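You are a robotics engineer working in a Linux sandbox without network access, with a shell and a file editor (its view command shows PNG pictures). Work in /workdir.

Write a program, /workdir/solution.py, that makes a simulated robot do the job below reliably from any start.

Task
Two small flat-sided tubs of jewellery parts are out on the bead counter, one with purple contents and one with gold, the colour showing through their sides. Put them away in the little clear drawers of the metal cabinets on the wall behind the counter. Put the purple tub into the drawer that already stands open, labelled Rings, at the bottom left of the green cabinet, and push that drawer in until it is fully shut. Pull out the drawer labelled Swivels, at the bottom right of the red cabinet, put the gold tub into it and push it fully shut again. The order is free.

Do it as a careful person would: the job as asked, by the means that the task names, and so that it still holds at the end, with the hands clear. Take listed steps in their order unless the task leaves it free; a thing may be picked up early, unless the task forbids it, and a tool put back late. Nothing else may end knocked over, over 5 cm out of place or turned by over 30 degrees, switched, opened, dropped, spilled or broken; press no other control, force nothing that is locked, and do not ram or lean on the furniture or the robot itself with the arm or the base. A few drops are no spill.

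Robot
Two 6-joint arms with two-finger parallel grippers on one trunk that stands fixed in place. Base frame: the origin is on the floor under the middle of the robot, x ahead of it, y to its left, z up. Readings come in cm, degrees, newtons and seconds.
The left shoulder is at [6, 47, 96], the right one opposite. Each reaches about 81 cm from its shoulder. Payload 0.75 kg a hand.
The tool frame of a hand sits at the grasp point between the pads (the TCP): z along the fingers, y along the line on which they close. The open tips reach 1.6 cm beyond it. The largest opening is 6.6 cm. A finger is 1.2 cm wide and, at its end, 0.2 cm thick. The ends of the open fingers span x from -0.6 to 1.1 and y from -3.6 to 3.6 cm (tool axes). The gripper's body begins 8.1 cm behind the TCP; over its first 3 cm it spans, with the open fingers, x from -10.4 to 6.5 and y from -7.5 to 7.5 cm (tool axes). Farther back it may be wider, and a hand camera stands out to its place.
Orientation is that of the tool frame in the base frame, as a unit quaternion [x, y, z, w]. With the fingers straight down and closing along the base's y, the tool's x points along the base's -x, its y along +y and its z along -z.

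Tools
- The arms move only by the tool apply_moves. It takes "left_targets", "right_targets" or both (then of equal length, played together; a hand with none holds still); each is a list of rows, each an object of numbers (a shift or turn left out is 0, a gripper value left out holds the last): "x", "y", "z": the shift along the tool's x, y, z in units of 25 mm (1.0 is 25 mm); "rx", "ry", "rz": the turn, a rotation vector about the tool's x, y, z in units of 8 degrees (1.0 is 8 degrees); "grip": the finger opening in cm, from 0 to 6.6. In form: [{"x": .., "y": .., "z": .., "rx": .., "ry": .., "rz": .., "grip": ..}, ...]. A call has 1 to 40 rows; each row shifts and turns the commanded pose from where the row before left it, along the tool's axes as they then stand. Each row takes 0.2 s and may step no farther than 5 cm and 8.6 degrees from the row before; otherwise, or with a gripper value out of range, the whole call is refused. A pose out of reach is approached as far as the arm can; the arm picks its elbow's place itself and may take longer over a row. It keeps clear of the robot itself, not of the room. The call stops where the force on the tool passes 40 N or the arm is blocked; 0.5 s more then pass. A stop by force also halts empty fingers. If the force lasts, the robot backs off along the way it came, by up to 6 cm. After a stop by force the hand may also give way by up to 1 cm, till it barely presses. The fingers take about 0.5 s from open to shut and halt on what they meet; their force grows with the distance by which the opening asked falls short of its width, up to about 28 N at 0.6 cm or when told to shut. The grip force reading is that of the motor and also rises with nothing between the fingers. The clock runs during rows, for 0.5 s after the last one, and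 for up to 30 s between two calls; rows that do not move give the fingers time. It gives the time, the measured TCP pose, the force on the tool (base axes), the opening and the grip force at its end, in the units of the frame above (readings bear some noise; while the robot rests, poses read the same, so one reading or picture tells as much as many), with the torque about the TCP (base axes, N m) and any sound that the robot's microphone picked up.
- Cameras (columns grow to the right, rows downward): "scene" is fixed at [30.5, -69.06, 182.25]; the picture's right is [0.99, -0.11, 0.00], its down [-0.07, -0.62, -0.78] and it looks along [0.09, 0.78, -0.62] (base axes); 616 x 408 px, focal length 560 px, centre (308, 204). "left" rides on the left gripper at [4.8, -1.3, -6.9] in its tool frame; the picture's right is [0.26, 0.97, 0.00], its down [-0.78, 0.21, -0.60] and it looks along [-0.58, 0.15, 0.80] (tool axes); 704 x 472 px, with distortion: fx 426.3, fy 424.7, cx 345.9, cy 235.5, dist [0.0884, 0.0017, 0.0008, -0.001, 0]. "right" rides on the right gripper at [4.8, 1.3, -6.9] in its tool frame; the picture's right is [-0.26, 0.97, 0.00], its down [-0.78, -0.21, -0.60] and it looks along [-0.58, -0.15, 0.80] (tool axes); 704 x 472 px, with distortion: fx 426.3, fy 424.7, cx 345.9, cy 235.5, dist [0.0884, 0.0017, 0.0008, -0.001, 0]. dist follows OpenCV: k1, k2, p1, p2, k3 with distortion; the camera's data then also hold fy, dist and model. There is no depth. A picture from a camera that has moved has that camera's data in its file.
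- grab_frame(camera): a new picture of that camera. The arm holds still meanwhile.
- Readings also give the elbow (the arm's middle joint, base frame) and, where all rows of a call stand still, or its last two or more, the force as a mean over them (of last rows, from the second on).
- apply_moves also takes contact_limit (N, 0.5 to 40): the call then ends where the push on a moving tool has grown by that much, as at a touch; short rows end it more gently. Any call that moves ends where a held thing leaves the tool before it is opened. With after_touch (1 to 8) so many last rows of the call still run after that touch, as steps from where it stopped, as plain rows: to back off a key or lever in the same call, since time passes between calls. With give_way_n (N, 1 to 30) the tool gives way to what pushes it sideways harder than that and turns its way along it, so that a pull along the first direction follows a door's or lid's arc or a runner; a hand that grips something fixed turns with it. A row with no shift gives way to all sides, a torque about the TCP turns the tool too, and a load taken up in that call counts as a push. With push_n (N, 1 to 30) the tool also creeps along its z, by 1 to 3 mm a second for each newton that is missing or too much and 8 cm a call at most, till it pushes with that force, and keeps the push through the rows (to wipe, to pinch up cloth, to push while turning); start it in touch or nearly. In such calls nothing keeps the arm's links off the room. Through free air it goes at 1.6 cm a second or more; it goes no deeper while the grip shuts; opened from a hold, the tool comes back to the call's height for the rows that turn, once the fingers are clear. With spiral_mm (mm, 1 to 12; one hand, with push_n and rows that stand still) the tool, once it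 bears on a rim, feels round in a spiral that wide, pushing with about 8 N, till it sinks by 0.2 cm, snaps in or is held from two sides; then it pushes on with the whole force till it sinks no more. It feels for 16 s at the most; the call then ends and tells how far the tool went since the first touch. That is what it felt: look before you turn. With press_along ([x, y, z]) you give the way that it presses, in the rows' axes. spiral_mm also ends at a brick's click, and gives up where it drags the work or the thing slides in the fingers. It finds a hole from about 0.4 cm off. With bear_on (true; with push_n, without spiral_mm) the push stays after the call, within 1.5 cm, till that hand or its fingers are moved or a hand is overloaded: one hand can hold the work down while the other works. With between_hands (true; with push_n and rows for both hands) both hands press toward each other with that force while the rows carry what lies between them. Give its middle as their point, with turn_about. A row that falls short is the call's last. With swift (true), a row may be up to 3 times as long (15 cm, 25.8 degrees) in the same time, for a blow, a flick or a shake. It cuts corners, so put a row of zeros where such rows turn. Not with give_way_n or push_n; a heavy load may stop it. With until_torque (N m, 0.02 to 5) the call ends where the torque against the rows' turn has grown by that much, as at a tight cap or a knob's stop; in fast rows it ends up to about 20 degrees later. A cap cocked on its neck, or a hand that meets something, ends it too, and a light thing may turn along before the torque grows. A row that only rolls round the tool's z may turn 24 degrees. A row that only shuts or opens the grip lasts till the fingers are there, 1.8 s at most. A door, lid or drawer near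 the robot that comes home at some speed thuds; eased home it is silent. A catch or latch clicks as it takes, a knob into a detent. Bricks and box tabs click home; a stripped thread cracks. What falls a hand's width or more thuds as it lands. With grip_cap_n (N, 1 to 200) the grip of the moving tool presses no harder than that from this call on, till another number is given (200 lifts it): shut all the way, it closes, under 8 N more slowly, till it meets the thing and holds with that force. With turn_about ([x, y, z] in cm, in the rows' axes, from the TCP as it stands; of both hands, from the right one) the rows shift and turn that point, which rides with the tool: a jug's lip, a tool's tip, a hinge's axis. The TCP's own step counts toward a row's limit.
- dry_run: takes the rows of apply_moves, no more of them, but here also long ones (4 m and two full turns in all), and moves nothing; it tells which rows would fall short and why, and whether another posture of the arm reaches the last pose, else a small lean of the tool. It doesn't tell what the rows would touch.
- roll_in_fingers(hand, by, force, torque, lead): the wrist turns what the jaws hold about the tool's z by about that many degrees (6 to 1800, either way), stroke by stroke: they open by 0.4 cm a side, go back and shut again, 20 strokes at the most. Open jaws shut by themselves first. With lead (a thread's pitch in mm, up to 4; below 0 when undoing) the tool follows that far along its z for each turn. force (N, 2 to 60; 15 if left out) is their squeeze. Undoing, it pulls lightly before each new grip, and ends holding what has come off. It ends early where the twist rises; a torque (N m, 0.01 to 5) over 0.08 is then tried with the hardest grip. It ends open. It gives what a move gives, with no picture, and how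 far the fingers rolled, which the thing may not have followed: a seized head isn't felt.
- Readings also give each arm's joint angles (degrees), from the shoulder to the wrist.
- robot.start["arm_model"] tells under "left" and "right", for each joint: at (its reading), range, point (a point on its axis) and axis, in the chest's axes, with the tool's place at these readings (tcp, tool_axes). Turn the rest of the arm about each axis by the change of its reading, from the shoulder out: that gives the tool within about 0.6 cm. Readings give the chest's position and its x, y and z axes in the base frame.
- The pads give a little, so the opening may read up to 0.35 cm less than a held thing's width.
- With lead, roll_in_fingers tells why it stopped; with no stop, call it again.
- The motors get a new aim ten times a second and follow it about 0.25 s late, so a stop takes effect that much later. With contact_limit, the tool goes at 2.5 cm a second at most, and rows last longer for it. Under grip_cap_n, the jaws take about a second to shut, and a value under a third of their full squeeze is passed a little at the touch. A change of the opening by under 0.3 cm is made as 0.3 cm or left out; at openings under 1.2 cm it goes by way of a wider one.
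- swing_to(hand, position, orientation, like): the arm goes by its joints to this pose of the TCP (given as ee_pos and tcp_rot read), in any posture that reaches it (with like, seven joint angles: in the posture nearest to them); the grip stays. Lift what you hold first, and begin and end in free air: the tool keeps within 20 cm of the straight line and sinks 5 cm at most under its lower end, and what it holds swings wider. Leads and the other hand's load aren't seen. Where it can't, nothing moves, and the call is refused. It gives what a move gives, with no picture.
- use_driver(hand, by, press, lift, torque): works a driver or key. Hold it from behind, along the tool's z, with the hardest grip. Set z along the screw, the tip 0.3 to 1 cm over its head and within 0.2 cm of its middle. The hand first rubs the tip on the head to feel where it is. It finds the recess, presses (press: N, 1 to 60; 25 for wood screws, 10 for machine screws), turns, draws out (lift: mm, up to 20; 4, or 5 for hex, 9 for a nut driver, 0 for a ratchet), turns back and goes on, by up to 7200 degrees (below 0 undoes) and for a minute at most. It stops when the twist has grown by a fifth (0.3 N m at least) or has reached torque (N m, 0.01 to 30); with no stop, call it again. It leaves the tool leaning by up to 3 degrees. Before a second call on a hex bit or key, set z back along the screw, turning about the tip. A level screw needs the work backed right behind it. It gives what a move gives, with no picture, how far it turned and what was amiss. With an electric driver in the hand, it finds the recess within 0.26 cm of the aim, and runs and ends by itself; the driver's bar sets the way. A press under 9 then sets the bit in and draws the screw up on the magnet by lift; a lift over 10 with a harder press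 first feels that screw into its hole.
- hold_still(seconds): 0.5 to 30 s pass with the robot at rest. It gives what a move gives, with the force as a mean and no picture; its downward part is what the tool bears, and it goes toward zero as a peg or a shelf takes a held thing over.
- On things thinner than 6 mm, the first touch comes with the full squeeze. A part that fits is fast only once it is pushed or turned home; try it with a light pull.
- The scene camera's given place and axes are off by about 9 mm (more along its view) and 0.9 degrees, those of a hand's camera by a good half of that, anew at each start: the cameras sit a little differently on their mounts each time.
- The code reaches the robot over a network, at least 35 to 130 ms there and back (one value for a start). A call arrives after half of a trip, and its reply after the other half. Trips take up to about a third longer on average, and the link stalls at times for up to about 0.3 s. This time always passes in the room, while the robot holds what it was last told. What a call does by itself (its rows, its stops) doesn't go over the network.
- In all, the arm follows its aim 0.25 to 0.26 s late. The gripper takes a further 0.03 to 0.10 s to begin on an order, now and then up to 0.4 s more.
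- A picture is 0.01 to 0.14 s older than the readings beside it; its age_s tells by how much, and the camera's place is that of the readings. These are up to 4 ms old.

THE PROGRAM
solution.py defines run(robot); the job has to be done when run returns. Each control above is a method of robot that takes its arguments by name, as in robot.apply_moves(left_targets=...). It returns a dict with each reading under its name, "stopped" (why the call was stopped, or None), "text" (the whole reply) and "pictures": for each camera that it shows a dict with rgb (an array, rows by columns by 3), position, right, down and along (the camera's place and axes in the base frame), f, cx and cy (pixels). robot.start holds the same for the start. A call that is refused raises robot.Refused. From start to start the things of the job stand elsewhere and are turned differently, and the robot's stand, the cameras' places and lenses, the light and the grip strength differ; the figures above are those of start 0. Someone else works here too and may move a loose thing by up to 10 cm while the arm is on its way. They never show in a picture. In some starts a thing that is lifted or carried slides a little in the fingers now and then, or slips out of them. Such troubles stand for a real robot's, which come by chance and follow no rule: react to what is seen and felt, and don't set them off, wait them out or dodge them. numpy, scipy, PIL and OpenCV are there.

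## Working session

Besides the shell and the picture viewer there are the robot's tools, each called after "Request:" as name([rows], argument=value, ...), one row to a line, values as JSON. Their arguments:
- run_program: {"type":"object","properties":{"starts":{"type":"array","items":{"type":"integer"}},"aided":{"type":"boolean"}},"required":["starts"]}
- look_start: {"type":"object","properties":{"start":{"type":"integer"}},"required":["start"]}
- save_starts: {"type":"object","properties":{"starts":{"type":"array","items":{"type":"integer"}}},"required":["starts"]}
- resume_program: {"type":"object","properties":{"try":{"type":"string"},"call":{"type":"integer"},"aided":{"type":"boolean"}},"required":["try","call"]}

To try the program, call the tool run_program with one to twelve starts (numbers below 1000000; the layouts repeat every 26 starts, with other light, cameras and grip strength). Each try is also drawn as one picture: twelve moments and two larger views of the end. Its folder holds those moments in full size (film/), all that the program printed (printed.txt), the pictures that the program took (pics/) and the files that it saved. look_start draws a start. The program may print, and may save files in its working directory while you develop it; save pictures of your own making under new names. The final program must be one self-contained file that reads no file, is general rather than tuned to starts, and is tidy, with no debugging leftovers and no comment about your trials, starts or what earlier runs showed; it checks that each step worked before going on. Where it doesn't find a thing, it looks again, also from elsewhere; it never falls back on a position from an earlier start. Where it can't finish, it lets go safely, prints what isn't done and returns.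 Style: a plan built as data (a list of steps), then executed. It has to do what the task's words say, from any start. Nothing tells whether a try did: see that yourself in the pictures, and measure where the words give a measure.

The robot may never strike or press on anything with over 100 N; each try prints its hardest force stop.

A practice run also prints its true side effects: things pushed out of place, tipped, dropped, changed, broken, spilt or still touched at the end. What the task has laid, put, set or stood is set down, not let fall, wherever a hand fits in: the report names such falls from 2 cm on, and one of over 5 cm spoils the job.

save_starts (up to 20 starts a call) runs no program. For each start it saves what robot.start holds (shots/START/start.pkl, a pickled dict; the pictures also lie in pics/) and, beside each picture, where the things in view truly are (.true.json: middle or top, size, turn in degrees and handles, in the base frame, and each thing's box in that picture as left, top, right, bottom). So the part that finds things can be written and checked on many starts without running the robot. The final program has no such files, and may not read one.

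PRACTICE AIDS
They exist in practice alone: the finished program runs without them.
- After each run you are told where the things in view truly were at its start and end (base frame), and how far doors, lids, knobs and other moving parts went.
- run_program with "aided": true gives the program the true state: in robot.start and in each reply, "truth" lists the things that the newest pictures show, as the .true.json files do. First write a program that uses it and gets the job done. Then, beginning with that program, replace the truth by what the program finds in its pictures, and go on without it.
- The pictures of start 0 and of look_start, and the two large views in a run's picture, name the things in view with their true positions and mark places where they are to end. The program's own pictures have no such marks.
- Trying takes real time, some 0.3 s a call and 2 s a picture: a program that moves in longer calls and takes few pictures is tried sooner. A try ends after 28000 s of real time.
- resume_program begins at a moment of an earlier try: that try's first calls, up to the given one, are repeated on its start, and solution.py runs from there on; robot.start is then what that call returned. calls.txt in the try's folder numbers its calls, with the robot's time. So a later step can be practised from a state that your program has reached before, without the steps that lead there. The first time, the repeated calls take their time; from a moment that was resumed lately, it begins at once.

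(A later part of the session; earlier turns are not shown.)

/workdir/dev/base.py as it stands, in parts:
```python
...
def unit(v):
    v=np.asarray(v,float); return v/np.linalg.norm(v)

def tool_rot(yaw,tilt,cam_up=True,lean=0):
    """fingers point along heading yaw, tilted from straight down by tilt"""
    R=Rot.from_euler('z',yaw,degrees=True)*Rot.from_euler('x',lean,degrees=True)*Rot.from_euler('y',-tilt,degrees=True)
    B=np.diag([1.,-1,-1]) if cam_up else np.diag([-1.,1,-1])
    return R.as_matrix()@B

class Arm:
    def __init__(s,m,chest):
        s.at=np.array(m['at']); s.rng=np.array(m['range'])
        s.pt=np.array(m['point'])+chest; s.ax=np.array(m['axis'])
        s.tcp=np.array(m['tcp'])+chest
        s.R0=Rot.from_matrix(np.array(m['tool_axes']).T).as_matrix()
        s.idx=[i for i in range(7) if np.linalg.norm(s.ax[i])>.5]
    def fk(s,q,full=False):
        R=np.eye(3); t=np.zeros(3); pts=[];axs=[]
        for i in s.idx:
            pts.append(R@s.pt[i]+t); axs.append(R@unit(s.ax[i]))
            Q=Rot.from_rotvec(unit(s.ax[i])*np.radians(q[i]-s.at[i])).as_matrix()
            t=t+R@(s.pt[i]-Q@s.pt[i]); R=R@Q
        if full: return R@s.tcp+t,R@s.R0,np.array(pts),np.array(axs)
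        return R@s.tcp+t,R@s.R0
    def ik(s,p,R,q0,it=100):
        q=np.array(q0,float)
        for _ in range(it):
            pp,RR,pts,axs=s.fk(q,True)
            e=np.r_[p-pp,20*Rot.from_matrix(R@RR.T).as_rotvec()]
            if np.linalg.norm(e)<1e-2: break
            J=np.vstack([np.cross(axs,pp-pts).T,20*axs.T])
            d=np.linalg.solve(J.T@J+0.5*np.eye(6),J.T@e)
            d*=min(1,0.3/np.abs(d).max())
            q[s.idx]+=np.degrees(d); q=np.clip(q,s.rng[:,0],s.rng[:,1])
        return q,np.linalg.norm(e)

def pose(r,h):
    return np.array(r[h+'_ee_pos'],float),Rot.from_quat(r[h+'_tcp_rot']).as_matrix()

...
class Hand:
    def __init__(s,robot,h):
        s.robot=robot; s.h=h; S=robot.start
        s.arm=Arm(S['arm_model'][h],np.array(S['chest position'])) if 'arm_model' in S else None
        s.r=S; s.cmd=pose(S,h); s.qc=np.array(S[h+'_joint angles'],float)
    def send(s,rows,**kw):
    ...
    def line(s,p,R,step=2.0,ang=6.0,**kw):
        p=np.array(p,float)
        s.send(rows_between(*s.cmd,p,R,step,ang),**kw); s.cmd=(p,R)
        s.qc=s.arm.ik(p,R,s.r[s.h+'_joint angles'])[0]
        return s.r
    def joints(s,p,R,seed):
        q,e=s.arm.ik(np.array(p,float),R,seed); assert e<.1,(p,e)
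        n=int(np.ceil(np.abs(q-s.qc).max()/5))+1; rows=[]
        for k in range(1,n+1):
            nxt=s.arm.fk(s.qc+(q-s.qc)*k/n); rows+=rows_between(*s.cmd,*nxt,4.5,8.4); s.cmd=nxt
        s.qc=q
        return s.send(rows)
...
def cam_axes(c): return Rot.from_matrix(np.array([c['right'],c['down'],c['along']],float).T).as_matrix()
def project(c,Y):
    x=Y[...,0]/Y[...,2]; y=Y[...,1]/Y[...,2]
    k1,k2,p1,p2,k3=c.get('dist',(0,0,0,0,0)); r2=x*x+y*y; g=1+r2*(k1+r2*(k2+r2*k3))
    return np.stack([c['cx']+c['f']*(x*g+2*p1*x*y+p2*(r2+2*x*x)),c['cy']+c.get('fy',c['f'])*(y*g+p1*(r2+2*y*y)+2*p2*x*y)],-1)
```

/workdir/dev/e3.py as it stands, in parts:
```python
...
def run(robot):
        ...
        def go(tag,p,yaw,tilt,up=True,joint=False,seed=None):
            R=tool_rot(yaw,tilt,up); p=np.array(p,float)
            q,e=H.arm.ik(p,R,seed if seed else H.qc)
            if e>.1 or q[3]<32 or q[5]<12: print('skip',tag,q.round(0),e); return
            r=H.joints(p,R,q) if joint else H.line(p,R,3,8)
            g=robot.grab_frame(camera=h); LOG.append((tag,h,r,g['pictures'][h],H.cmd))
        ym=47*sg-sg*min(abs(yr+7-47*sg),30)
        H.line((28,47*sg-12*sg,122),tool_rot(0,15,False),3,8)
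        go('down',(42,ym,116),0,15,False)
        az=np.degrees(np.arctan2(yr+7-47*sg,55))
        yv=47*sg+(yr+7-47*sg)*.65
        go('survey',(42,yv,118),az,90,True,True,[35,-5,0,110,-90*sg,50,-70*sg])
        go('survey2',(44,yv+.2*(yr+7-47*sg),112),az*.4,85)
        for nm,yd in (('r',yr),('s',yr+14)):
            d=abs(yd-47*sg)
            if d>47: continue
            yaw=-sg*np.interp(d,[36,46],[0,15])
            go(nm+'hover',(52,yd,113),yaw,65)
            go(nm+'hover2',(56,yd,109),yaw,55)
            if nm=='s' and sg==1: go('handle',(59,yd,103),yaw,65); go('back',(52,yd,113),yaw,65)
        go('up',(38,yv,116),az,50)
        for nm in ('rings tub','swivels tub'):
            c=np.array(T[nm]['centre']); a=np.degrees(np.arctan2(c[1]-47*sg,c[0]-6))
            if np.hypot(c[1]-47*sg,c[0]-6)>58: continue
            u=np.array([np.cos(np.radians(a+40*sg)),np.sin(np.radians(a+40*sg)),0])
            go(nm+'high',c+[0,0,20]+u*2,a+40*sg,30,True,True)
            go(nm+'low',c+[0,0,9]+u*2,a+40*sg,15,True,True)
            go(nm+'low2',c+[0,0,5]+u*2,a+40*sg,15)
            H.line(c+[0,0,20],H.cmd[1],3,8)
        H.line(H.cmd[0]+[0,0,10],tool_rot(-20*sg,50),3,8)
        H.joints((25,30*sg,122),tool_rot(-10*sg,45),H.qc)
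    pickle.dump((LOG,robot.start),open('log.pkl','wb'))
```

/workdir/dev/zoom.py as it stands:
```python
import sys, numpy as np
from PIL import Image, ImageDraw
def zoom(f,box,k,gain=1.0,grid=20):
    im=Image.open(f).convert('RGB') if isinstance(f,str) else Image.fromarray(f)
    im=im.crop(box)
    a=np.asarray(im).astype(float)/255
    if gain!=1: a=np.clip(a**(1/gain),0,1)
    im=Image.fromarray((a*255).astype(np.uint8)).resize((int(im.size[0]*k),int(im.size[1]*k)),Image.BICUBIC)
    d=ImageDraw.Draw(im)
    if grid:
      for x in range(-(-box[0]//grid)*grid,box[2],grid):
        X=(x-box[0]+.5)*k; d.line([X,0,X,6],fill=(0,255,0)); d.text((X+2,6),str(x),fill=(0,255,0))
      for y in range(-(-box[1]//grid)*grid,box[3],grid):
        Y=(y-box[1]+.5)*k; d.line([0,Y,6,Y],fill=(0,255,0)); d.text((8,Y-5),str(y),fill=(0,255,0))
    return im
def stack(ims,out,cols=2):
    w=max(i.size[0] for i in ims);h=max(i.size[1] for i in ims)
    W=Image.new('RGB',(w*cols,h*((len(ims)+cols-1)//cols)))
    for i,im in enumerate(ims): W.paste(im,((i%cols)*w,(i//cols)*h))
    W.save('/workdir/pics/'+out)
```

```bash
cd /workdir/dev; python3 - <<'E'
s=open('base.py').read()
i=s.index('class Arm:'); j=s.index('def pose(')
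s=s[:i]+'''def rot(axis,deg):
    c,s=np.cos(np.radians(deg)),np.sin(np.radians(deg))
    i,j={'x':(1,2),'y':(2,0),'z':(0,1)}[axis]
    R=np.eye(3); R[i,i]=R[j,j]=c; R[i,j]=-s; R[j,i]=s
    return R

class Arm:
    def __init__(s,m,chest):
        pt=np.array(m['point']); s.sh=pt[1]+chest; s.sg=np.sign(m['axis'][0][2])
        s.l1=30.585; s.l2=30.0; s.l3=19.98; s.off=11.23
        s.rng=np.delete(np.array(m['range']),2,0)
    def fk(s,q):
        A=rot('z',s.sg*q[0]); e=s.sh+s.l1*(A@rot('y',q[1]+s.off))[:,2]
        B=A@rot('y',q[1]+q[2]); w=e+s.l2*B[:,2]
        R=B@rot('z',s.sg*q[3])@rot('y',q[4])@rot('z',s.sg*q[5])
        return w+s.l3*R[:,2],R
    def ik(s,p,R):
        w=p-s.l3*R[:,2]-s.sh; d=np.linalg.norm(w)
        c=(d*d-s.l1**2-s.l2**2)/(2*s.l1*s.l2)
        if abs(c)>=1: return None
        b=np.arccos(c); az=np.degrees(np.arctan2(w[1],w[0]))
        up=np.degrees(np.arctan2(np.hypot(w[0],w[1]),w[2])-np.arctan2(s.l2*np.sin(b),s.l1+s.l2*c))
        M=(rot('z',az)@rot('y',up+np.degrees(b))).T@R
        return np.array([s.sg*az,up-s.off,np.degrees(b)+s.off,s.sg*np.degrees(np.arctan2(M[1,2],M[0,2])),np.degrees(np.arccos(np.clip(M[2,2],-1,1))),s.sg*np.degrees(np.arctan2(M[2,1],-M[2,0]))])
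    def ok(s,q): return q is not None and (q>s.rng[:,0]).all() and (q<s.rng[:,1]).all() and q[2]>30 and q[4]>12

'''+s[j:]
s=s.replace("s.qc=np.array(S[h+'_joint angles'],float)","s.qc=s.arm.ik(*s.cmd)").replace("s.qc=s.arm.ik(p,R,s.r[s.h+'_joint angles'])[0]","s.qc=s.arm.ik(p,R)")
s=s.replace("def joints(s,p,R,seed):\n        q,e=s.arm.ik(np.array(p,float),R,seed); assert e<.1,(p,e)","def joints(s,p,R):\n        q=s.arm.ik(np.array(p,float),R)")
open('base.py','w').write(s)
s=open('e3.py').read()
s=s.replace("q,e=H.arm.ik(p,R,seed if seed else H.qc)","q=H.arm.ik(p,R)").replace("if e>.1 or q[3]<32 or q[5]<12: print('skip',tag,q.round(0),e); return","if not H.arm.ok(q): print('skip',tag); return").replace("H.joints(p,R,q) if joint","H.joints(p,R) if joint")
s=s.replace("go('survey',(42,yv,118),az,90,True,True,[35,-5,0,110,-90*sg,50,-70*sg])","go('survey',(42,yv,118),0,85,True,True)").replace("az*.4,85)","az*.3,85,True,True)").replace("go('up',(38,yv,116),az,50)","go('up',(38,yv,116),0,50)").replace("tool_rot(-10*sg,45),H.qc)","tool_rot(0,45))").replace("tool_rot(-20*sg,50),3,8)","H.cmd[1],3,8)")
open('e3.py','w').write(s)
E
python3 - <<'E'
import sys; sys.path.insert(0,'/workdir/dev')
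from base import *
S=pickle.load(open('/workdir/shots/4/start.pkl','rb'))
L=pickle.load(open('/workdir/runs/006_start4/log.pkl','rb'))
for i in (0,6,10,14,16):
  for h in ('left','right'):
    a=Arm(S['arm_model'][h],np.array(S['chest position'])); r=L[i][1]
    if h=='right' and i: continue
    q=a.ik(*pose(r,h)); print(h,(q-np.delete(r[h+'_joint angles'],2)).round(2),(a.fk(q)[0]-pose(r,h)[0]).round(3))
E
cat base.py e3.py > ../solution.py
```

```text
left [-0.03 -0.06  0.05  0.   -0.03  0.06] [-0.  0.  0.]
right [ 0.01  0.03  0.03 -0.06  0.03  0.12] [-0.  0.  0.]
left [ 0.03 -0.03  0.07 -0.05 -0.08  0.13] [-0.  0.  0.]
left [-0.02 -0.01 -0.05  0.03  0.03  0.02] [-0.  0.  0.]
left [ 0.04 -0.07  0.01 -0.01  0.02  0.08] [0. 0. 0.]
left [ 0.02 -0.01  0.04 -0.02 -0.03  0.05] [ 0. -0.  0.]
```

Request:
run_program(starts=[5,9,18,6], aided=true)

```text
start 5: the program ran to its end; ended at 36 s after 37 calls; force stops 0; side effects: none; picture: runs/008_start5/film.png
truly, at the start (base frame, cm): rings tub middle [33.4, 15.2, 87.4], turned -124.0 degrees; rings compartment top [59.6, 12.2, 98.8], turned -90.0 degrees; rings drawer middle [61.4, 12.2, 100.4], slid to 11.5 (shut 0.0, open 11.5); swivels drawer middle [72.9, 26.2, 100.4], slid to 0.0 (shut 0.0, open 11.5); swivels tub middle [40.6, 26.1, 87.4], turned -91.0 degrees; kettle lid middle [41.1, -18.5, 107.5], turned to -0.0 degrees (shut 0.0, open 82.0); kettle switch middle [31.3, -23.7, 89.8], turned to 0.0 degrees (shut 0.0, open 14.0); kettle middle [41.0, -21.3, 97.4], turned -90.0 degrees; portion cup middle [45.5, 35.0, 89.3], turned 0.0 degrees; portion cup middle [45.5, 44.0, 89.3], turned 0.0 degrees; kettle base middle [41.0, -18.2, 87.1], turned -90.0 degrees; drops tub middle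 [70.1, 34.4, 120.1], turned -92.0 degrees; bugles tub middle [70.1, 26.2, 120.1], turned -92.0 degrees; numbers tub middle [70.1, 26.2, 126.7], turned -87.0 degrees; loops tub middle [70.1, 34.4, 113.5], turned -91.0 degrees; tabs tub middle [70.1, 26.2, 113.5], turned -89.0 degrees
truly, at the end (base frame, cm): rings tub middle [33.4, 15.2, 87.4], turned -124.0 degrees; rings compartment top [59.6, 12.2, 98.8], turned -90.0 degrees; rings drawer middle [61.4, 12.2, 100.4], slid to 11.5 (shut 0.0, open 11.5); swivels drawer middle [72.9, 26.2, 100.4], slid to 0.0 (shut 0.0, open 11.5); swivels tub middle [40.6, 26.1, 87.4], turned -91.0 degrees; kettle lid middle [41.1, -18.5, 107.5], turned to -0.0 degrees (shut 0.0, open 82.0); kettle switch middle [31.3, -23.7, 89.8], turned to 0.0 degrees (shut 0.0, open 14.0); kettle middle [41.0, -21.3, 97.4], turned -90.0 degrees; portion cup middle [45.5, 35.0, 89.3], turned 0.0 degrees; portion cup middle [45.5, 44.0, 89.3], turned 0.0 degrees; kettle base middle [41.0, -18.2, 87.1], turned -90.0 degrees; seals tub middle [70.1, -28.8, 113.5], turned -87.0 degrees; coins tub middle [70.1, -28.8, 106.9], turned -92.0 degrees; bugles tub middle [70.1, 26.2, 120.1], turned -92.0 degrees
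truly, parts that move: rings drawer slides from 0 (shut) to 115 (open) mm: 115 at the start, 115 to 115 on the way, 115 at the end; swivels drawer slides from 0 (shut) to 115 (open) mm: 0 at the start, 0 to 0 on the way, 0 at the end; kettle lid turns from 0 (shut) to 82 (open) degrees: -0 at the start, -0 to -0 on the way, -0 at the end; kettle switch turns from 0 (shut) to 14 (open) degrees: 0 at the start, 0 to 0 on the way, 0 at the end; tabs drawer slides from 0 (shut) to 115 (open) mm: -0 at the start, -0 to -0 on the way, -0 at the end; snow drawer slides from 0 (shut) to 115 (open) mm: -0 at the start, -0 to -0 on the way, -0 at the end; bugles drawer slides from 0 (shut) to 115 (open) mm: -0 at the start, -0 to -0 on the way, -0 at the end; drops drawer slides from 0 (shut) to 115 (open) mm: 0 at the start, 0 to 0 on the way, 0 at the end

start 9: the program ran to its end; ended at 33 s after 30 calls; force stops 0; side effects: none; picture: runs/008_start9/film.png
truly, at the start (base frame, cm): rings tub middle [41.2, -3.5, 87.4], turned -92.0 degrees; rings drawer middle [61.4, 2.2, 100.4], slid to 11.5 (shut 0.0, open 11.5); swivels drawer middle [72.9, 16.2, 100.4], slid to 0.0 (shut 0.0, open 11.5); swivels tub middle [32.9, 10.1, 87.4], turned 137.0 degrees; swivels compartment top [71.1, 16.2, 98.8], turned -90.0 degrees; kettle lid middle [41.1, -28.5, 107.5], turned to -0.0 degrees (shut 0.0, open 82.0); kettle middle [41.0, -31.3, 97.4], turned -90.0 degrees; kettle switch middle [31.3, -33.7, 89.8], turned to 0.0 degrees (shut 0.0, open 14.0); portion cup middle [41.8, 34.0, 89.3], turned 0.0 degrees; sequin spoon middle [41.8, 44.0, 86.7], turned 0.0 degrees; sequin bowl middle [43.8, 58.0, 88.8], turned 0.0 degrees; kettle base middle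 [41.0, -28.2, 87.1], turned -90.0 degrees; portion cup middle [41.8, 25.0, 89.3], turned 0.0 degrees; spare jar cap middle [38.0, 76.0, 94.1], turned -90.0 degrees; spare jar middle [38.0, 76.0, 90.2], turned -90.0 degrees; chains tub middle [70.1, 40.8, 113.5], turned -92.0 degrees
truly, at the end (base frame, cm): rings tub middle [41.2, -3.5, 87.4], turned -92.0 degrees; rings drawer middle [61.4, 2.2, 100.4], slid to 11.5 (shut 0.0, open 11.5); swivels drawer middle [72.9, 16.2, 100.4], slid to 0.0 (shut 0.0, open 11.5); swivels tub middle [32.9, 10.1, 87.4], turned 137.0 degrees; swivels compartment top [71.1, 16.2, 98.8], turned -90.0 degrees; kettle lid middle [41.1, -28.5, 107.5], turned to -0.0 degrees (shut 0.0, open 82.0); kettle middle [41.0, -31.3, 97.4], turned -90.0 degrees; kettle switch middle [31.3, -33.7, 89.8], turned to 0.0 degrees (shut 0.0, open 14.0); kettle base middle [41.0, -28.2, 87.1], turned -90.0 degrees; portion cup middle [41.8, 34.0, 89.3], turned 0.0 degrees; portion cup middle [41.8, 25.0, 89.3], turned 0.0 degrees; seals tub middle [70.1, -38.8, 113.5], turned -87.0 degrees; coins tub middle [70.1, -38.8, 106.9], turned -92.0 degrees; frames tub middle [70.1, -30.6, 113.5], turned -94.0 degrees; berries tub middle [70.1, -30.6, 120.1], turned -87.0 degrees; seals drawer middle [72.9, -38.8, 113.6], slid to 0.0 (shut 0.0, open 11.5)
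truly, parts that move: rings drawer slides from 0 (shut) to 115 (open) mm: 115 at the start, 115 to 115 on the way, 115 at the end; swivels drawer slides from 0 (shut) to 115 (open) mm: 0 at the start, 0 to 0 on the way, 0 at the end; kettle lid turns from 0 (shut) to 82 (open) degrees: -0 at the start, -0 to -0 on the way, -0 at the end; kettle switch turns from 0 (shut) to 14 (open) degrees: 0 at the start, 0 to 0 on the way, 0 at the end; tabs drawer slides from 0 (shut) to 115 (open) mm: -0 at the start, -0 to -0 on the way, -0 at the end; cones drawer slides from 0 (shut) to 115 (open) mm: -0 at the start, -0 to -0 on the way, -0 at the end; snow drawer slides from 0 (shut) to 115 (open) mm: -0 at the start, -0 to -0 on the way, -0 at the end; wax drawer slides from 0 (shut) to 115 (open) mm: 0 at the start, 0 to 0 on the way, 0 at the end

start 18: the program crashed; ended at 54 s after 47 calls; force stops 0; side effects: none; picture: runs/008_start18/film.png
truly, at the start (base frame, cm): rings tub middle [29.4, -15.7, 87.4], turned 170.0 degrees; rings compartment top [59.6, -12.8, 98.8], turned -90.0 degrees; rings drawer middle [61.4, -12.8, 100.4], slid to 11.5 (shut 0.0, open 11.5); swivels drawer middle [72.9, 1.2, 100.4], slid to 0.0 (shut 0.0, open 11.5); swivels tub middle [34.9, -6.0, 87.4], turned -103.0 degrees; kettle lid middle [41.1, -43.5, 107.5], turned to -0.0 degrees (shut 0.0, open 82.0); kettle middle [41.0, -46.3, 97.4], turned -90.0 degrees; kettle switch middle [31.3, -48.7, 89.8], turned to 0.0 degrees (shut 0.0, open 14.0); spare jar cap middle [38.0, 61.0, 94.1], turned -90.0 degrees; spare jar middle [38.0, 61.0, 90.2], turned -90.0 degrees; kettle base middle [41.0, -43.2, 87.1], turned -90.0 degrees; sequin bowl middle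 [48.7, 43.0, 88.8], turned 0.0 degrees; glass gravel jar cap middle [38.0, 73.0, 94.1], turned -90.0 degrees; glass gravel jar middle [38.0, 73.0, 90.2], turned -90.0 degrees; sequin spoon middle [46.7, 29.0, 86.7], turned 0.0 degrees; frames tub middle [70.1, -45.6, 113.5], turned -94.0 degrees
truly, at the end (base frame, cm): rings tub middle [29.4, -15.7, 87.4], turned 170.0 degrees; rings compartment top [59.6, -12.8, 98.8], turned -90.0 degrees; rings drawer middle [61.4, -12.8, 100.4], slid to 11.5 (shut 0.0, open 11.5); swivels drawer middle [72.9, 1.2, 100.4], slid to 0.0 (shut 0.0, open 11.5); swivels tub middle [34.9, -6.0, 87.4], turned -103.0 degrees; portion cup middle [46.7, 10.0, 89.3], turned 0.0 degrees; tabs tub middle [70.1, 1.2, 113.5], turned -89.0 degrees; snow tub middle [70.1, -12.8, 113.5], turned -90.0 degrees; bugles tub middle [70.1, 1.2, 120.1], turned -92.0 degrees; cones tub middle [70.1, 1.2, 106.9], turned -89.0 degrees; numbers tub middle [70.1, 1.2, 126.7], turned -87.0 degrees; suckers tub middle [70.1, -12.8, 126.7], turned -95.0 degrees; portion cup middle [46.7, 19.0, 89.3], turned 0.0 degrees; loops tub middle [70.1, 9.4, 113.5], turned -91.0 degrees; drops tub middle [70.1, 9.4, 120.1], turned -92.0 degrees; tabs drawer middle [72.9, 1.2, 113.6], slid to -0.0 (shut 0.0, open 11.5)
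truly, parts that move: rings drawer slides from 0 (shut) to 115 (open) mm: 115 at the start, 115 to 115 on the way, 115 at the end; swivels drawer slides from 0 (shut) to 115 (open) mm: 0 at the start, 0 to 0 on the way, 0 at the end; kettle lid turns from 0 (shut) to 82 (open) degrees: -0 at the start, -0 to -0 on the way, -0 at the end; kettle switch turns from 0 (shut) to 14 (open) degrees: 0 at the start, 0 to 0 on the way, 0 at the end; tabs drawer slides from 0 (shut) to 115 (open) mm: -0 at the start, -0 to -0 on the way, -0 at the end; cones drawer slides from 0 (shut) to 115 (open) mm: -0 at the start, -0 to -0 on the way, -0 at the end; loops drawer slides from 0 (shut) to 115 (open) mm: 0 at the start, 0 to 0 on the way, 0 at the end; bugles drawer slides from 0 (shut) to 115 (open) mm: -0 at the start, -0 to -0 on the way, -0 at the end
Traceback (most recent call last):
  File "solution.py", line 123, in run
    H.joints((25,30*sg,122),tool_rot(0,45))
    ~~~~~~~~^^^^^^^^^^^^^^^^^^^^^^^^^^^^^^^
  File "solution.py", line 71, in joints
    n=int(np.ceil(np.abs(q-s.qc).max()/5))+1; rows=[]
                         ~^~~~~
TypeError: unsupported operand type(s) for -: 'float' and 'NoneType'

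start 6: the program ran to its end; ended at 34 s after 33 calls; force stops 0; side effects: none; picture: runs/008_start6/film.png
truly, at the start (base frame, cm): rings tub middle [34.3, -35.3, 87.4], turned -162.0 degrees; rings compartment top [59.6, -32.8, 98.8], turned -90.0 degrees; rings drawer middle [61.4, -32.8, 100.4], slid to 11.5 (shut 0.0, open 11.5); swivels drawer middle [72.9, -18.8, 100.4], slid to 0.0 (shut 0.0, open 11.5); swivels tub middle [30.1, -19.5, 87.4], turned -180.0 degrees; spare jar cap middle [38.0, 41.0, 94.1], turned -90.0 degrees; glass gravel jar cap middle [38.0, 53.0, 94.1], turned -90.0 degrees; spare jar middle [38.0, 41.0, 90.2], turned -90.0 degrees; glass gravel jar middle [38.0, 53.0, 90.2], turned -90.0 degrees; bead jar cap middle [38.0, 65.0, 94.1], turned -90.0 degrees; measuring jug middle [51.5, 55.0, 93.2], turned 0.0 degrees; bead jar middle [38.0, 65.0, 90.2], turned -90.0 degrees; sequin bowl middle [38.0, 27.1, 88.8], turned 0.0 degrees; kettle lid middle [41.1, -63.5, 107.5], turned to -0.0 degrees (shut 0.0, open 82.0); dice drawer middle [72.9, 44.4, 113.6], slid to -0.0 (shut 0.0, open 11.5); crimps tub middle [70.1, 44.4, 100.3], turned -90.0 degrees
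truly, at the end (base frame, cm): rings tub middle [34.3, -35.3, 87.4], turned -162.0 degrees; rings compartment top [59.6, -32.8, 98.8], turned -90.0 degrees; rings drawer middle [61.4, -32.8, 100.4], slid to 11.5 (shut 0.0, open 11.5); swivels drawer middle [72.9, -18.8, 100.4], slid to 0.0 (shut 0.0, open 11.5); swivels tub middle [30.1, -19.5, 87.4], turned -180.0 degrees; glass gravel jar cap middle [38.0, 53.0, 94.1], turned -90.0 degrees; spare jar cap middle [38.0, 41.0, 94.1], turned -90.0 degrees; glass gravel jar middle [38.0, 53.0, 90.2], turned -90.0 degrees; spare jar middle [38.0, 41.0, 90.2], turned -90.0 degrees; bead jar cap middle [38.0, 65.0, 94.1], turned -90.0 degrees; measuring jug middle [51.5, 55.0, 93.2], turned 0.0 degrees; bead jar middle [38.0, 65.0, 90.2], turned -90.0 degrees; sequin bowl middle [38.0, 27.1, 88.8], turned 0.0 degrees; portion cup middle [36.0, -5.9, 89.3], turned 0.0 degrees; dice drawer middle [72.9, 44.4, 113.6], slid to -0.0 (shut 0.0, open 11.5); crimps tub middle [70.1, 44.4, 100.3], turned -90.0 degrees
truly, parts that move: rings drawer slides from 0 (shut) to 115 (open) mm: 115 at the start, 115 to 115 on the way, 115 at the end; swivels drawer slides from 0 (shut) to 115 (open) mm: 0 at the start, 0 to 0 on the way, 0 at the end; kettle lid turns from 0 (shut) to 82 (open) degrees: -0 at the start, -0 to -0 on the way, -0 at the end; dice drawer slides from 0 (shut) to 115 (open) mm: -0 at the start, -0 to -0 on the way, -0 at the end; snow drawer slides from 0 (shut) to 115 (open) mm: -0 at the start, -0 to -0 on the way, -0 at the end; tabs drawer slides from 0 (shut) to 115 (open) mm: -0 at the start, -0 to -0 on the way, -0 at the end; crowns drawer slides from 0 (shut) to 115 (open) mm: 0 at the start, 0 to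 0 on the way, 0 at the end; bugles drawer slides from 0 (shut) to 115 (open) mm: -0 at the start, -0 to -0 on the way, -0 at the end
```

```bash
cd /workdir/dev; cat > vis.py <<'E'
from base import *
import itertools
EX,EY,EZ=np.eye(3)
G=dict(xf=65.70,lw=3.12,l0=101.71,l1=103.48,w=3.6,zb=98.64,zt=104.33,xc=65.95,fw=4.29,fz=98.0,hx=.22,hy=1.5,hz=.5)
RINGS_Y,SWIV_Y=0.,14.
BLUE,RED,REDNESS,GREENNESS=range(4)

def features(rgb,blur=.8):
    r,g,b=cv2.GaussianBlur(rgb.astype(np.float32),(0,0),blur).transpose(2,0,1)
    k=2*(r-2*g+b)/(r+g+b+40)
    return [np.log(b+15),np.log(r+15)*1.5,np.maximum(k,0),np.maximum(-k,0)]

def rim(centre,a,b,channel,step=.5,sides=(0,1,2,3),sign=1):
    """samples along a rectangle with half-sides a, b: point, tangent, outward, channel"""
    out=[]
    for k,(o,t) in enumerate(((a,b),(b,a),(-a,b),(-b,a))):
        if k in sides:
            n=max(1,int(2*np.linalg.norm(t)/step))
            for s in (np.arange(n)+.5)/n*1.7-.85: out.append(np.r_[centre+o+s*t,unit(t),sign*unit(o),channel])
    return out

def outline(centre,half,eye,channel,step=.5,axes=(0,1,2)):
    out=[]
    for k in axes:
        i,j=(k+1)%3,(k+2)%3
        for si,sj in itertools.product((-1,1),repeat=2):
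            a,b,t=si*np.eye(3)[i],sj*np.eye(3)[j],np.eye(3)[k]
            m=centre+a*half[i]+b*half[j]
            if ((eye-m)@a>0)!=((eye-m)@b>0):
                n=max(1,int(2*half[k]/step))
                for s in (np.arange(n)+.5)/n*1.7-.85: out.append(np.r_[m+s*half[k]*t,t,unit(a+b),channel])
    return out

def hits(eye,X,lo,hi):
    d=X-eye; d[np.abs(d)<1e-9]=1e-9
    a,b=(lo-eye)/d,(hi-eye)/d
    t0,t1=np.minimum(a,b).max(1),np.maximum(a,b).min(1)
    return (t0<t1)&(t0<1)&(t1>0)

def cabinet_edges(eye,out,g=G,rows=6):
    S=[];own=[]
    def add(s,k=-1): S.extend(s); own.extend([k]*len(s))
    for y0,dy,col,k0 in ((RINGS_Y,-8.2,GREENNESS,0),(SWIV_Y,8.2,REDNESS,1)):
        add(rim(np.array([g['xc'],y0+2.5*dy,g['fz']+20]),EY*(20.5+g['fw']),EZ*20,col,.5,(3,)))
        for sg in (1,-1):
            if sg*(eye[1]-(y0+2.5*dy))<20.5+g['fw']: add(rim(np.array([g['xc'],y0+2.5*dy,g['fz']+20]),sg*EY*(20.5+g['fw']),EZ*20,col,.7,(0,)))
        for c,r in itertools.product(range(6),range(rows)):
            y,z=y0+c*dy,6.6*r; k=k0 if c==r==0 else -1; o=out[k] if k>=0 else 0
            add(rim(np.array([g['xf']-o,y,z+(g['l0']+g['l1'])/2]),EY*g['lw'],EZ*(g['l1']-g['l0'])/2,RED),k)
            add(outline(np.array([64.2-o,y,z+100.2]),(g['hx'],g['hy'],g['hz']),eye,BLUE,.25 if k>=0 else .4),k)
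            mid,hh=z+(g['zb']+g['zt'])/2,(g['zt']-g['zb'])/2
            if o>1:
                s=np.array(outline(np.array([g['xf']-o/2,y,mid]),(o/2,g['w'],hh),eye,BLUE))
                add(s[s[:,0]<g['xf']-.5],k)
            else:
                sides=[n for n,v in enumerate((eye[1]<y+g['w'],True,eye[1]>y-g['w'],eye[2]>mid-hh)) if v]
                add(rim(np.array([g['xf']-o,y,mid]),EY*g['w'],EZ*hh,col,.7,sides,-1),k)
    S=np.array(S); own=np.array(own); keep=np.ones(len(S),bool)
    for k,y in enumerate((RINGS_Y,SWIV_Y)):
        if out[k]>1: keep&=(own==k)|~hits(eye,S[:,:3],np.array([g['xf']-out[k],y-g['w']-.1,g['zb']]),np.array([g['xf'],y+g['w']+.1,g['zt']]))
    return S,own,keep

FINGER=np.array([(-.03,.94,0,.23,1.58),(-1.8,1.95,.46,2.3,-3.3),(-2.6,3.1,.6,2.9,-4.7),(-2.7,3.1,.7,3.,-5.5)])
def finger_points(op,sg,sec):
    return np.array([(x,sg*(op/2+y),z) for x0,x1,y0,y1,z in sec for x in (x0,x1) for y in (y0,y1)])

def finger_edges(op):
    S=[]
    for sg in (-1,1):
        m=np.array([1,sg,1]); y=op/2
        for P,d,o,ts in (((.94,y+.23,1.58),(.207,.42,-1),(1,1,1),np.linspace(.15,2.6,14)),((-.03,y,1.58),(-.352,.095,-1),(-1,-1,0),np.linspace(.15,4,14)),((-.03,y,1.58),(.97,0,0),(0,-1,1),np.linspace(.2,.8,8))):
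            for t in ts: S.append(np.r_[(P+t*np.array(d))*m,unit(d)*m,-unit(o)*m,RED])
    return np.array(S)

class View:
    def __init__(s,pic,mount=None,op=6.6):
        s.c=pic; s.F=features(pic['rgb']); s.h,s.w=pic['rgb'].shape[:2]
        s.free=np.ones((s.h,s.w),np.uint8); s.mount=mount
        if mount is not None:
            for sg in (-1,1):
                for i in range(3): s.hide(finger_points(op,sg,FINGER[i:i+2]),mount)
    def hide(s,X,cam,grow=9):
        Y=(X-cam[0])@cam[1]; Y[:,2]=np.maximum(Y[:,2],.05)
        hull=cv2.convexHull((Y[:,:2]/Y[:,2:]).astype(np.float32))[:,0]
        ok,cut=cv2.intersectConvexConvex(hull,np.float32([[-1,-.7],[1,-.7],[1,.7],[-1,.7]]))
        if ok>0:
            cut=cut[:,0]; P=np.concatenate([np.linspace(a,b,6) for a,b in zip(cut,np.roll(cut,-1,0))])
            uv=project(s.c,np.c_[P,np.ones(len(P))]).round().astype(np.int32)
            cv2.fillPoly(s.free,[uv],0); cv2.polylines(s.free,[uv],True,0,grow)
    def place(s,S,cam):
        Y=(S[:,:3]-cam[0])@cam[1]; ok=(Y[:,2]>1)&(np.abs(Y[:,:2])<1.2*Y[:,2:]).all(1); Y[~ok]=(0,0,1)
        uv=project(s.c,Y); t=project(s.c,Y+.01*S[:,3:6]@cam[1])-uv; o=project(s.c,Y+.01*S[:,6:9]@cam[1])-uv
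        n=np.c_[-t[:,1],t[:,0]]/(np.linalg.norm(t,axis=1)[:,None]+1e-12); n*=np.where((n*o).sum(1)<0,-1,1)[:,None]
        return uv,n,ok
    def sees(s,uv,m=3):
        i=np.clip(uv.round().astype(int),0,[s.w-1,s.h-1])
        return (uv>=m).all(1)&(uv<[s.w-m,s.h-m]).all(1)&(s.free[i[:,1],i[:,0]]>0)
    def match(s,uv,n,ch,reach,full=.06):
        t=np.arange(-reach-1,reach+1.01,.5); P=(uv[:,None]+t[None,:,None]*n[:,None]).astype(np.float32)
        pr=np.zeros(P.shape[:2],np.float32)
        for c in np.unique(ch):
            m=ch==c; pr[m]=cv2.remap(s.F[int(c)],P[m,:,0],P[m,:,1],cv2.INTER_LINEAR,borderMode=cv2.BORDER_REPLICATE)
        d=pr[:,:-2]-pr[:,2:]; t=t[2:-2]; a,b,c=d[:,:-2],d[:,1:-1],d[:,2:]
        sc=np.where((b>=a)&(b>c)&(b>0),b/(b+full),0)*np.exp(-.5*(t/reach)**2)
        k=sc.argmax(1); i=np.arange(len(k)); a,b,c=a[i,k],b[i,k],c[i,k]
        off=t[k]+np.clip(.25*(a-c)/(a-2*b+c-1e-9),-.5,.5); at=uv+off[:,None]*n
        w=np.clip((b-full/5)/(full*.8),0,1)*(sc[i,k]>0)*s.sees(at)
        return at,w
    def shift(s,uv,n,ch,reach,rolls=(0,),full=.06):
        """best picture shift and roll"""
        k=2; m=reach//k; maps={}; best=(-1,)
        free=s.free[::k,::k]; grads={}
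        for c in np.unique(ch):
            f=cv2.GaussianBlur(s.F[int(c)],(0,0),1); grads[c]=[-cv2.Sobel(f,cv2.CV_32F,*a,scale=1/8)[::k,::k]*free for a in ((1,0),(0,1))]
        mid=np.array([s.c['cx'],s.c['cy']])
        for roll in rolls:
            Q=rot('z',roll)[:2,:2]; u=((uv-mid)@Q.T+mid)/k; bins=np.round((np.degrees(np.arctan2(n[:,1],n[:,0]))+roll)/15).astype(int)%24
            acc=np.zeros((2*m+1,2*m+1),np.float32)
            for (x,y),b,c in zip(u.round().astype(int),bins,ch):
                if not(-m<=x<s.w//k+m and -m<=y<s.h//k+m): continue
                if (b,c) not in maps:
                    gx,gy=grads[c]; d=rot('z',15*b)[:2,0].astype(np.float32); a=gx*d[0]+gy*d[1]
                    a=np.maximum(a-1.5*np.abs(gy*d[0]-gx*d[1]),0); a=cv2.dilate(a/(a+full/2),np.ones((3,3)))
                    a=cv2.GaussianBlur(a,(0,0),1); a=(a-cv2.blur(a,(15,15)))*free
                    maps[b,c]=np.pad(a,2*m+1)
                acc+=maps[b,c][y+m+1:y+3*m+2,x+m+1:x+3*m+2]
            j,i=np.unravel_index(acc.argmax(),acc.shape)
            if acc[j,i]>best[0]: best=(acc[j,i],roll,k*np.array([i-m,j-m]))
        return (uv-mid)@rot('z',best[1])[:2,:2].T+mid+best[2],best[0]

def solve(resid,x,w,prior,scale,iters=4):
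    """robust Gauss-Newton; resid(x) in px, prior = information matrix about x=0"""
    for _ in range(iters):
        r=resid(x); J=np.stack([(resid(x+1e-3*e)-r)*1e3 for e in np.eye(len(x))],1)
        ww=w/(1+(r/scale)**2)**2/scale**2*.25
        H=J.T@(ww[:,None]*J)+prior
        x=x-np.linalg.solve(H,J.T@(ww*r)+prior@x)
    return x,H

def fit(view,S,cam_of,x0,prior,reach,move=None,rolls=(0,),stages=(8,5,3,2),full=.06):
    """cam_of(x): camera pose in the model's frame; move(x): shift of the samples"""
    def at(x):
        T=S if move is None else S+np.pad(move(x),((0,0),(0,7)))
        return view.place(T,cam_of(x))
    def uvs(x,m):
        cam=cam_of(x); X=S[m,:3] if move is None else S[m,:3]+move(x)[m]
        return project(view.c,(X-cam[0])@cam[1])
    x=x0
    if reach:
        uv,n,ok=at(x); to,sc=view.shift(uv[ok],n[ok],S[ok,9],reach,rolls,full); m=ok.copy(); m[ok]=view.sees(to); to=to[m[ok]]
        if m.sum()<10: return x,prior,0,0
        x,H=solve(lambda x:(uvs(x,m)-to).ravel(),x,np.full(to.size,1e4/to.size),prior,100,2)
    for r in stages:
        uv,n,ok=at(x); m=ok&view.sees(uv)
        if m.sum()<10: return x,prior,0,0
        to,w=view.match(uv[m],n[m],S[m,9],r,full); n=n[m]
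        res=lambda x:((uvs(x,m)-to)*n).sum(1)
        x,H=solve(res,x,w,prior,r/2)
    good=(np.abs(res(x))<1.2)&(w>.2)
    view.last=(m,to,n,w,good,uvs(x,m))
    return x,H,good.sum(),good.mean()

def moved(pose,x):
    return pose[0]+x[:3],Rot.from_rotvec(np.radians(x[3:6])).as_matrix()@pose[1]
def chain(a,b): return a[0]+a[1]@b[0],a[1]@b[1]
def inverse(a): return -a[1].T@a[0],a[1].T
def nominal(h):
    sg=-1 if h=='left' else 1
    return np.array([4.8,1.3*sg,-7.0 if h=='left' else -6.9]),Rot.from_euler('xyz',[-36.63,0.02,90+14.82*sg],degrees=True).as_matrix()
def fit_mount(pic,h,op=6.6):
    v=View(pic); m=nominal(h); pr=np.diag(1/np.array([.35]*3+[.3]*3)**2)
    x,H,n,fr=fit(v,finger_edges(op),lambda x:moved(m,x),np.zeros(6),pr,60,stages=(24,16,10,6,3,2),full=.15)
    return moved(m,x),x,fr,v
def draw(v,gain=1.5):
    im=((v.c['rgb']/255.)**(1/gain)*255).astype(np.uint8); im[v.free==0]//=2
    if hasattr(v,'last'):
        m,to,n,w,good,uv=v.last
        for p,g in zip(uv,good): cv2.circle(im,tuple((p*16).astype(int).tolist()),16,(0,255,0) if g else (255,0,255),-1,cv2.LINE_AA,4)
    return im
E
cat > t1.py <<'E'
from vis import *
from zoom import *
RES=[];ims=[]
for run in ('008_start5','008_start9','008_start6','007_start2'):
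    L,S=pickle.load(open(f'/workdir/runs/{run}/log.pkl','rb'))
    yr=[t for t in S['truth'] if t['name']=='rings drawer'][0]['centre'][1]
    M={}
    for tag,h,r,c,cmd in L:
        m,x,fr,v=fit_mount(c,h); M.setdefault(h,[]).append((fr,x))
    for h in M:
        A=np.array([x for fr,x in M[h] if fr>.8]); print(run,h,'mount',np.median(A,0).round(2),A.std(0).round(2),len(A),len(M[h])); M[h]=moved(nominal(h),np.median(A,0))
    for tag,h,r,c,cmd in L:
        if 'tub' in tag: continue
        t0=time.time()
        v=View(c,M[h]); cam=chain(chain((np.array(c['position'])-[0,yr,0],cam_axes(c)),inverse(nominal(h))),(np.zeros(3),np.eye(3)))
        tool=cam; cam_of=lambda x:chain(moved(tool,x),M[h])
        Sm,own,keep=cabinet_edges(cam_of(np.zeros(6))[0],(11.5,0))
        pr=np.diag(1/np.array([.8]*3+[3.]*3)**2)
        x,H,n,fr=fit(v,Sm[keep],cam_of,np.zeros(6),pr,70,rolls=(-4,-2,0,2,4),stages=(10,7,5,3,2))
        sd=np.sqrt(np.diag(np.linalg.inv(H)))
        print('  %-8s'%tag,h[0],x.round(2),'sd %.2f %.2f'%(sd[:3].max(),sd[3:].max()),n,round(fr,2),round(time.time()-t0,1))
        RES.append((run,tag,h,yr,tool,x,H,n,fr,M[h],c)); ims.append(Image.fromarray(draw(v)))
pickle.dump(RES,open('res1.pkl','wb'))
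stack([ims[i] for i in (0,1,4,7,21,27)],'m.png',2)
E
python3 t1.py
```

```text
008_start5 left mount nan nan 0 16
numpy/_core/fromnumeric.py:3860: RuntimeWarning: Mean of empty slice.
  return _methods._mean(a, axis=axis, dtype=dtype,
numpy/_core/_methods.py:144: RuntimeWarning: invalid value encountered in scalar divide
  ret = ret.dtype.type(ret / rcount)
numpy/_core/_methods.py:222: RuntimeWarning: Degrees of freedom <= 0 for slice
  ret = _var(a, axis=axis, dtype=dtype, out=out, ddof=ddof,
numpy/_core/_methods.py:180: RuntimeWarning: invalid value encountered in divide
  arrmean = um.true_divide(arrmean, div, out=arrmean,
numpy/_core/_methods.py:214: RuntimeWarning: invalid value encountered in scalar divide
  ret = ret.dtype.type(ret / rcount)
Traceback (most recent call last):
  File "/workdir/dev/t1.py", line 11, in <module>
    A=np.array([x for fr,x in M[h] if fr>.8]); print(run,h,'mount',np.median(A,0).round(2),A.std(0).round(2),len(A),len(M[h])); M[h]=moved(nominal(h),np.median(A,0))
                                                                                                                                     ~~~~~^^^^^^^^^^^^^^^^^^^^^^^^^^^
  File "/workdir/dev/vis.py", line 164, in moved
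    return pose[0]+x[:3],Rot.from_rotvec(np.radians(x[3:6])).as_matrix()@pose[1]
                   ~^^^^
IndexError: invalid index to scalar variable.
```

View /workdir/pics/m.png

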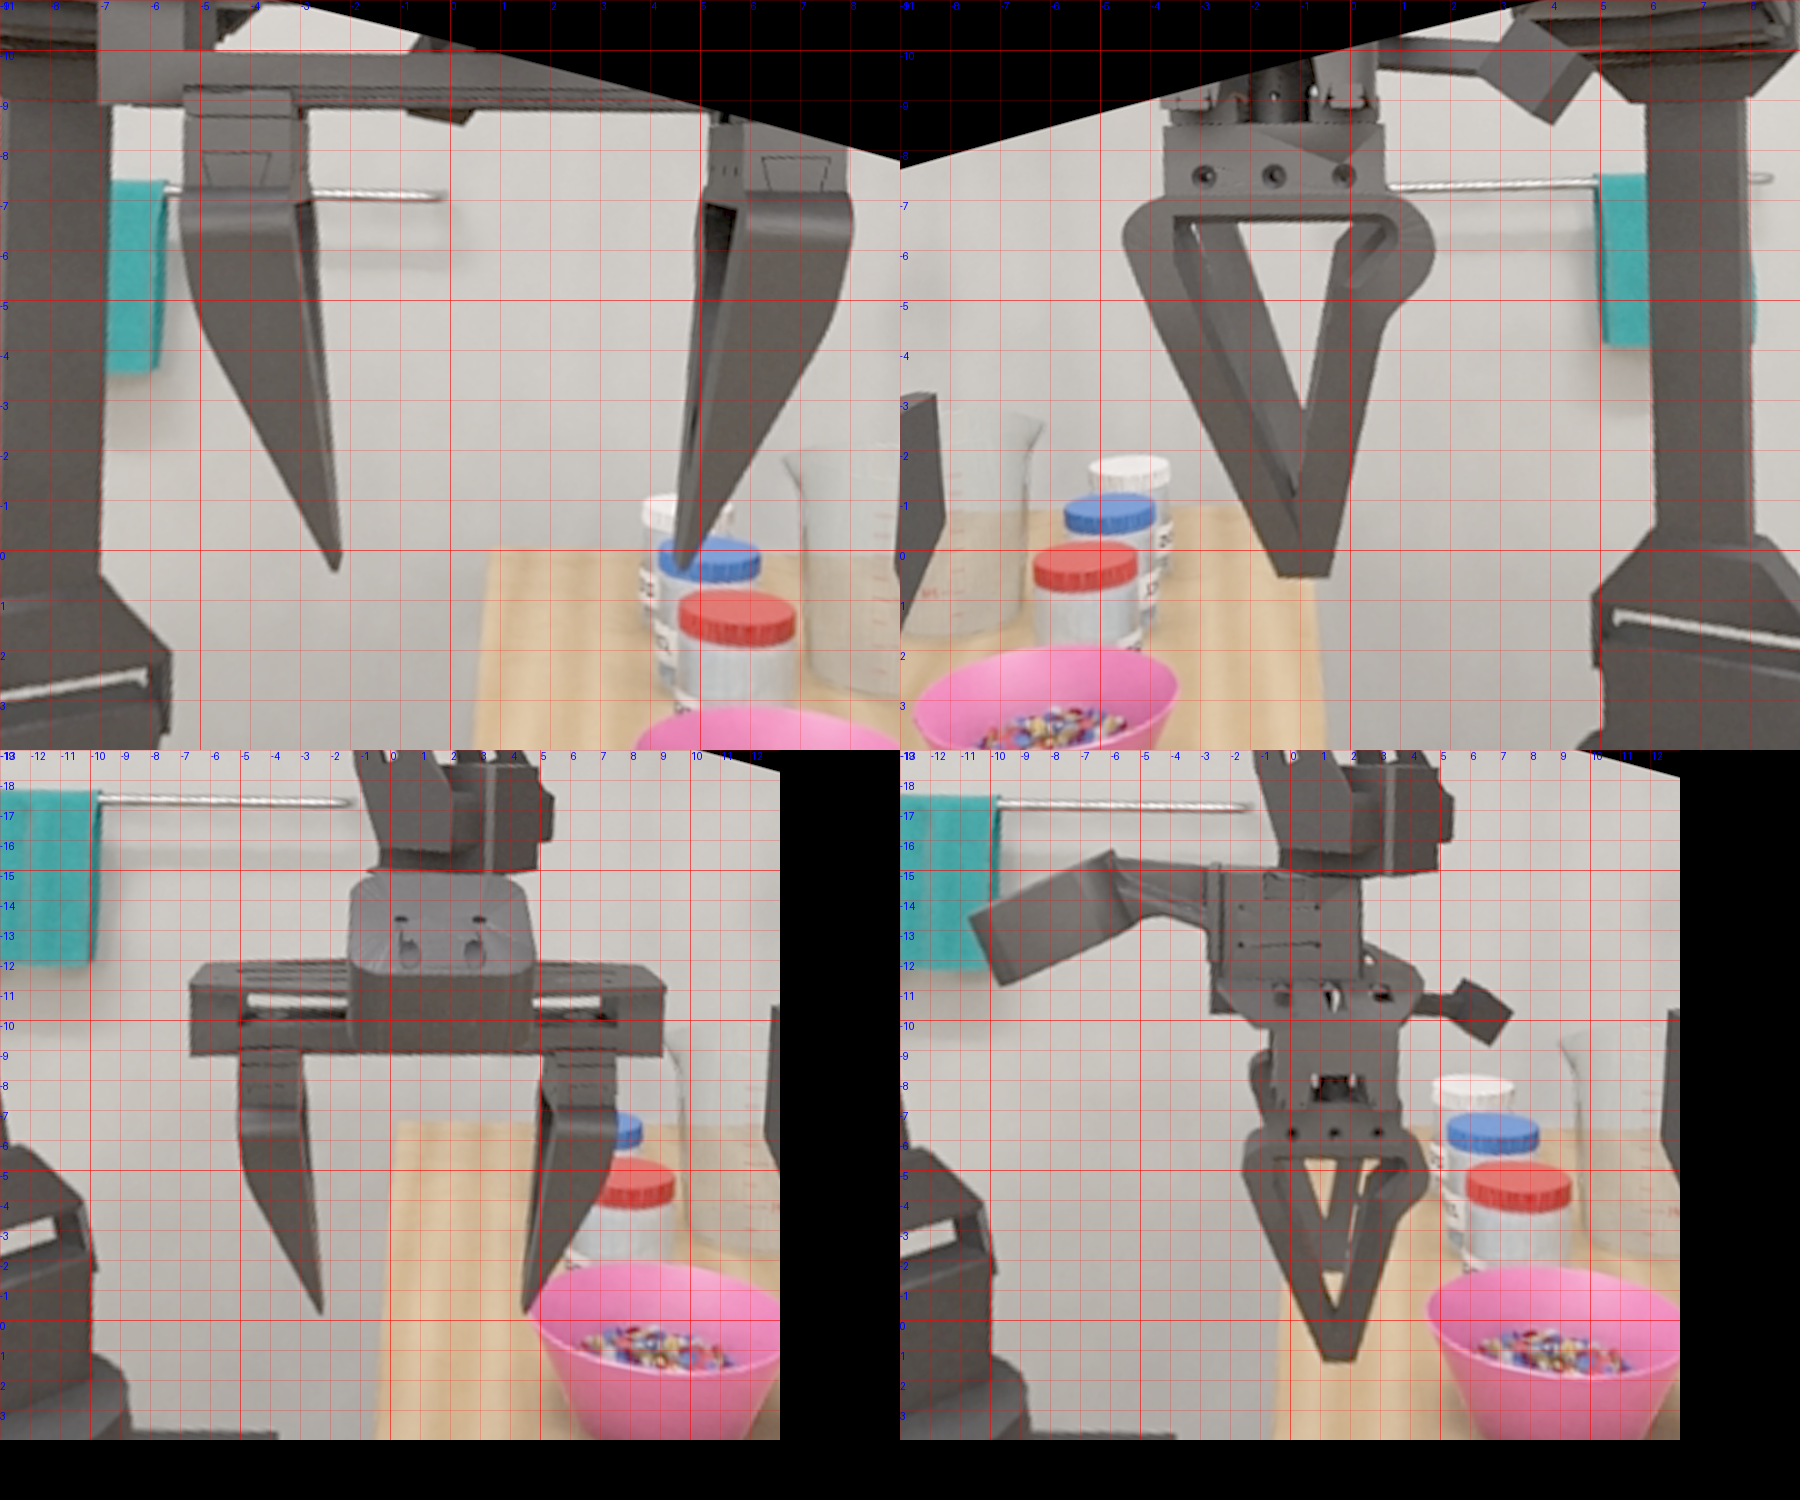

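```bash
cd /workdir/dev; cat > t0.py <<'E'
from vis import *
from zoom import *
ims=[]
for run in ('008_start5','008_start9','008_start6'):
    L,S=pickle.load(open(f'/workdir/runs/{run}/log.pkl','rb'))
    for tag,h,r,c,cmd in L[3:6]:
        m,x,fr,v=fit_mount(c,h); print(tag,x.round(2),fr)
    ims.append(Image.fromarray(draw(v)).resize((500,335)))
stack(ims,'m.png',3)
E
python3 t0.py
```

```text
rhover [ 0.82  0.39 -0.14  0.01  0.04 -0.08] 0.6388888888888888
rhover2 [ 0.82  0.39 -0.13  0.    0.05 -0.08] 0.625
shover [ 0.82  0.39 -0.14  0.    0.04 -0.08] 0.6388888888888888
rhover [-0.   -0.25  0.16  0.27  0.05 -0.29] 1.0
rhover2 [-0.   -0.25  0.16  0.27  0.04 -0.29] 1.0
shover [-0.   -0.25  0.15  0.25  0.05 -0.26] 1.0
rhover [-0.01  0.05 -0.28 -0.01  0.03 -0.16] 1.0
rhover2 [-0.01  0.05 -0.28 -0.01  0.03 -0.16] 1.0
shover [-0.    0.05 -0.28 -0.    0.02 -0.17] 1.0
```

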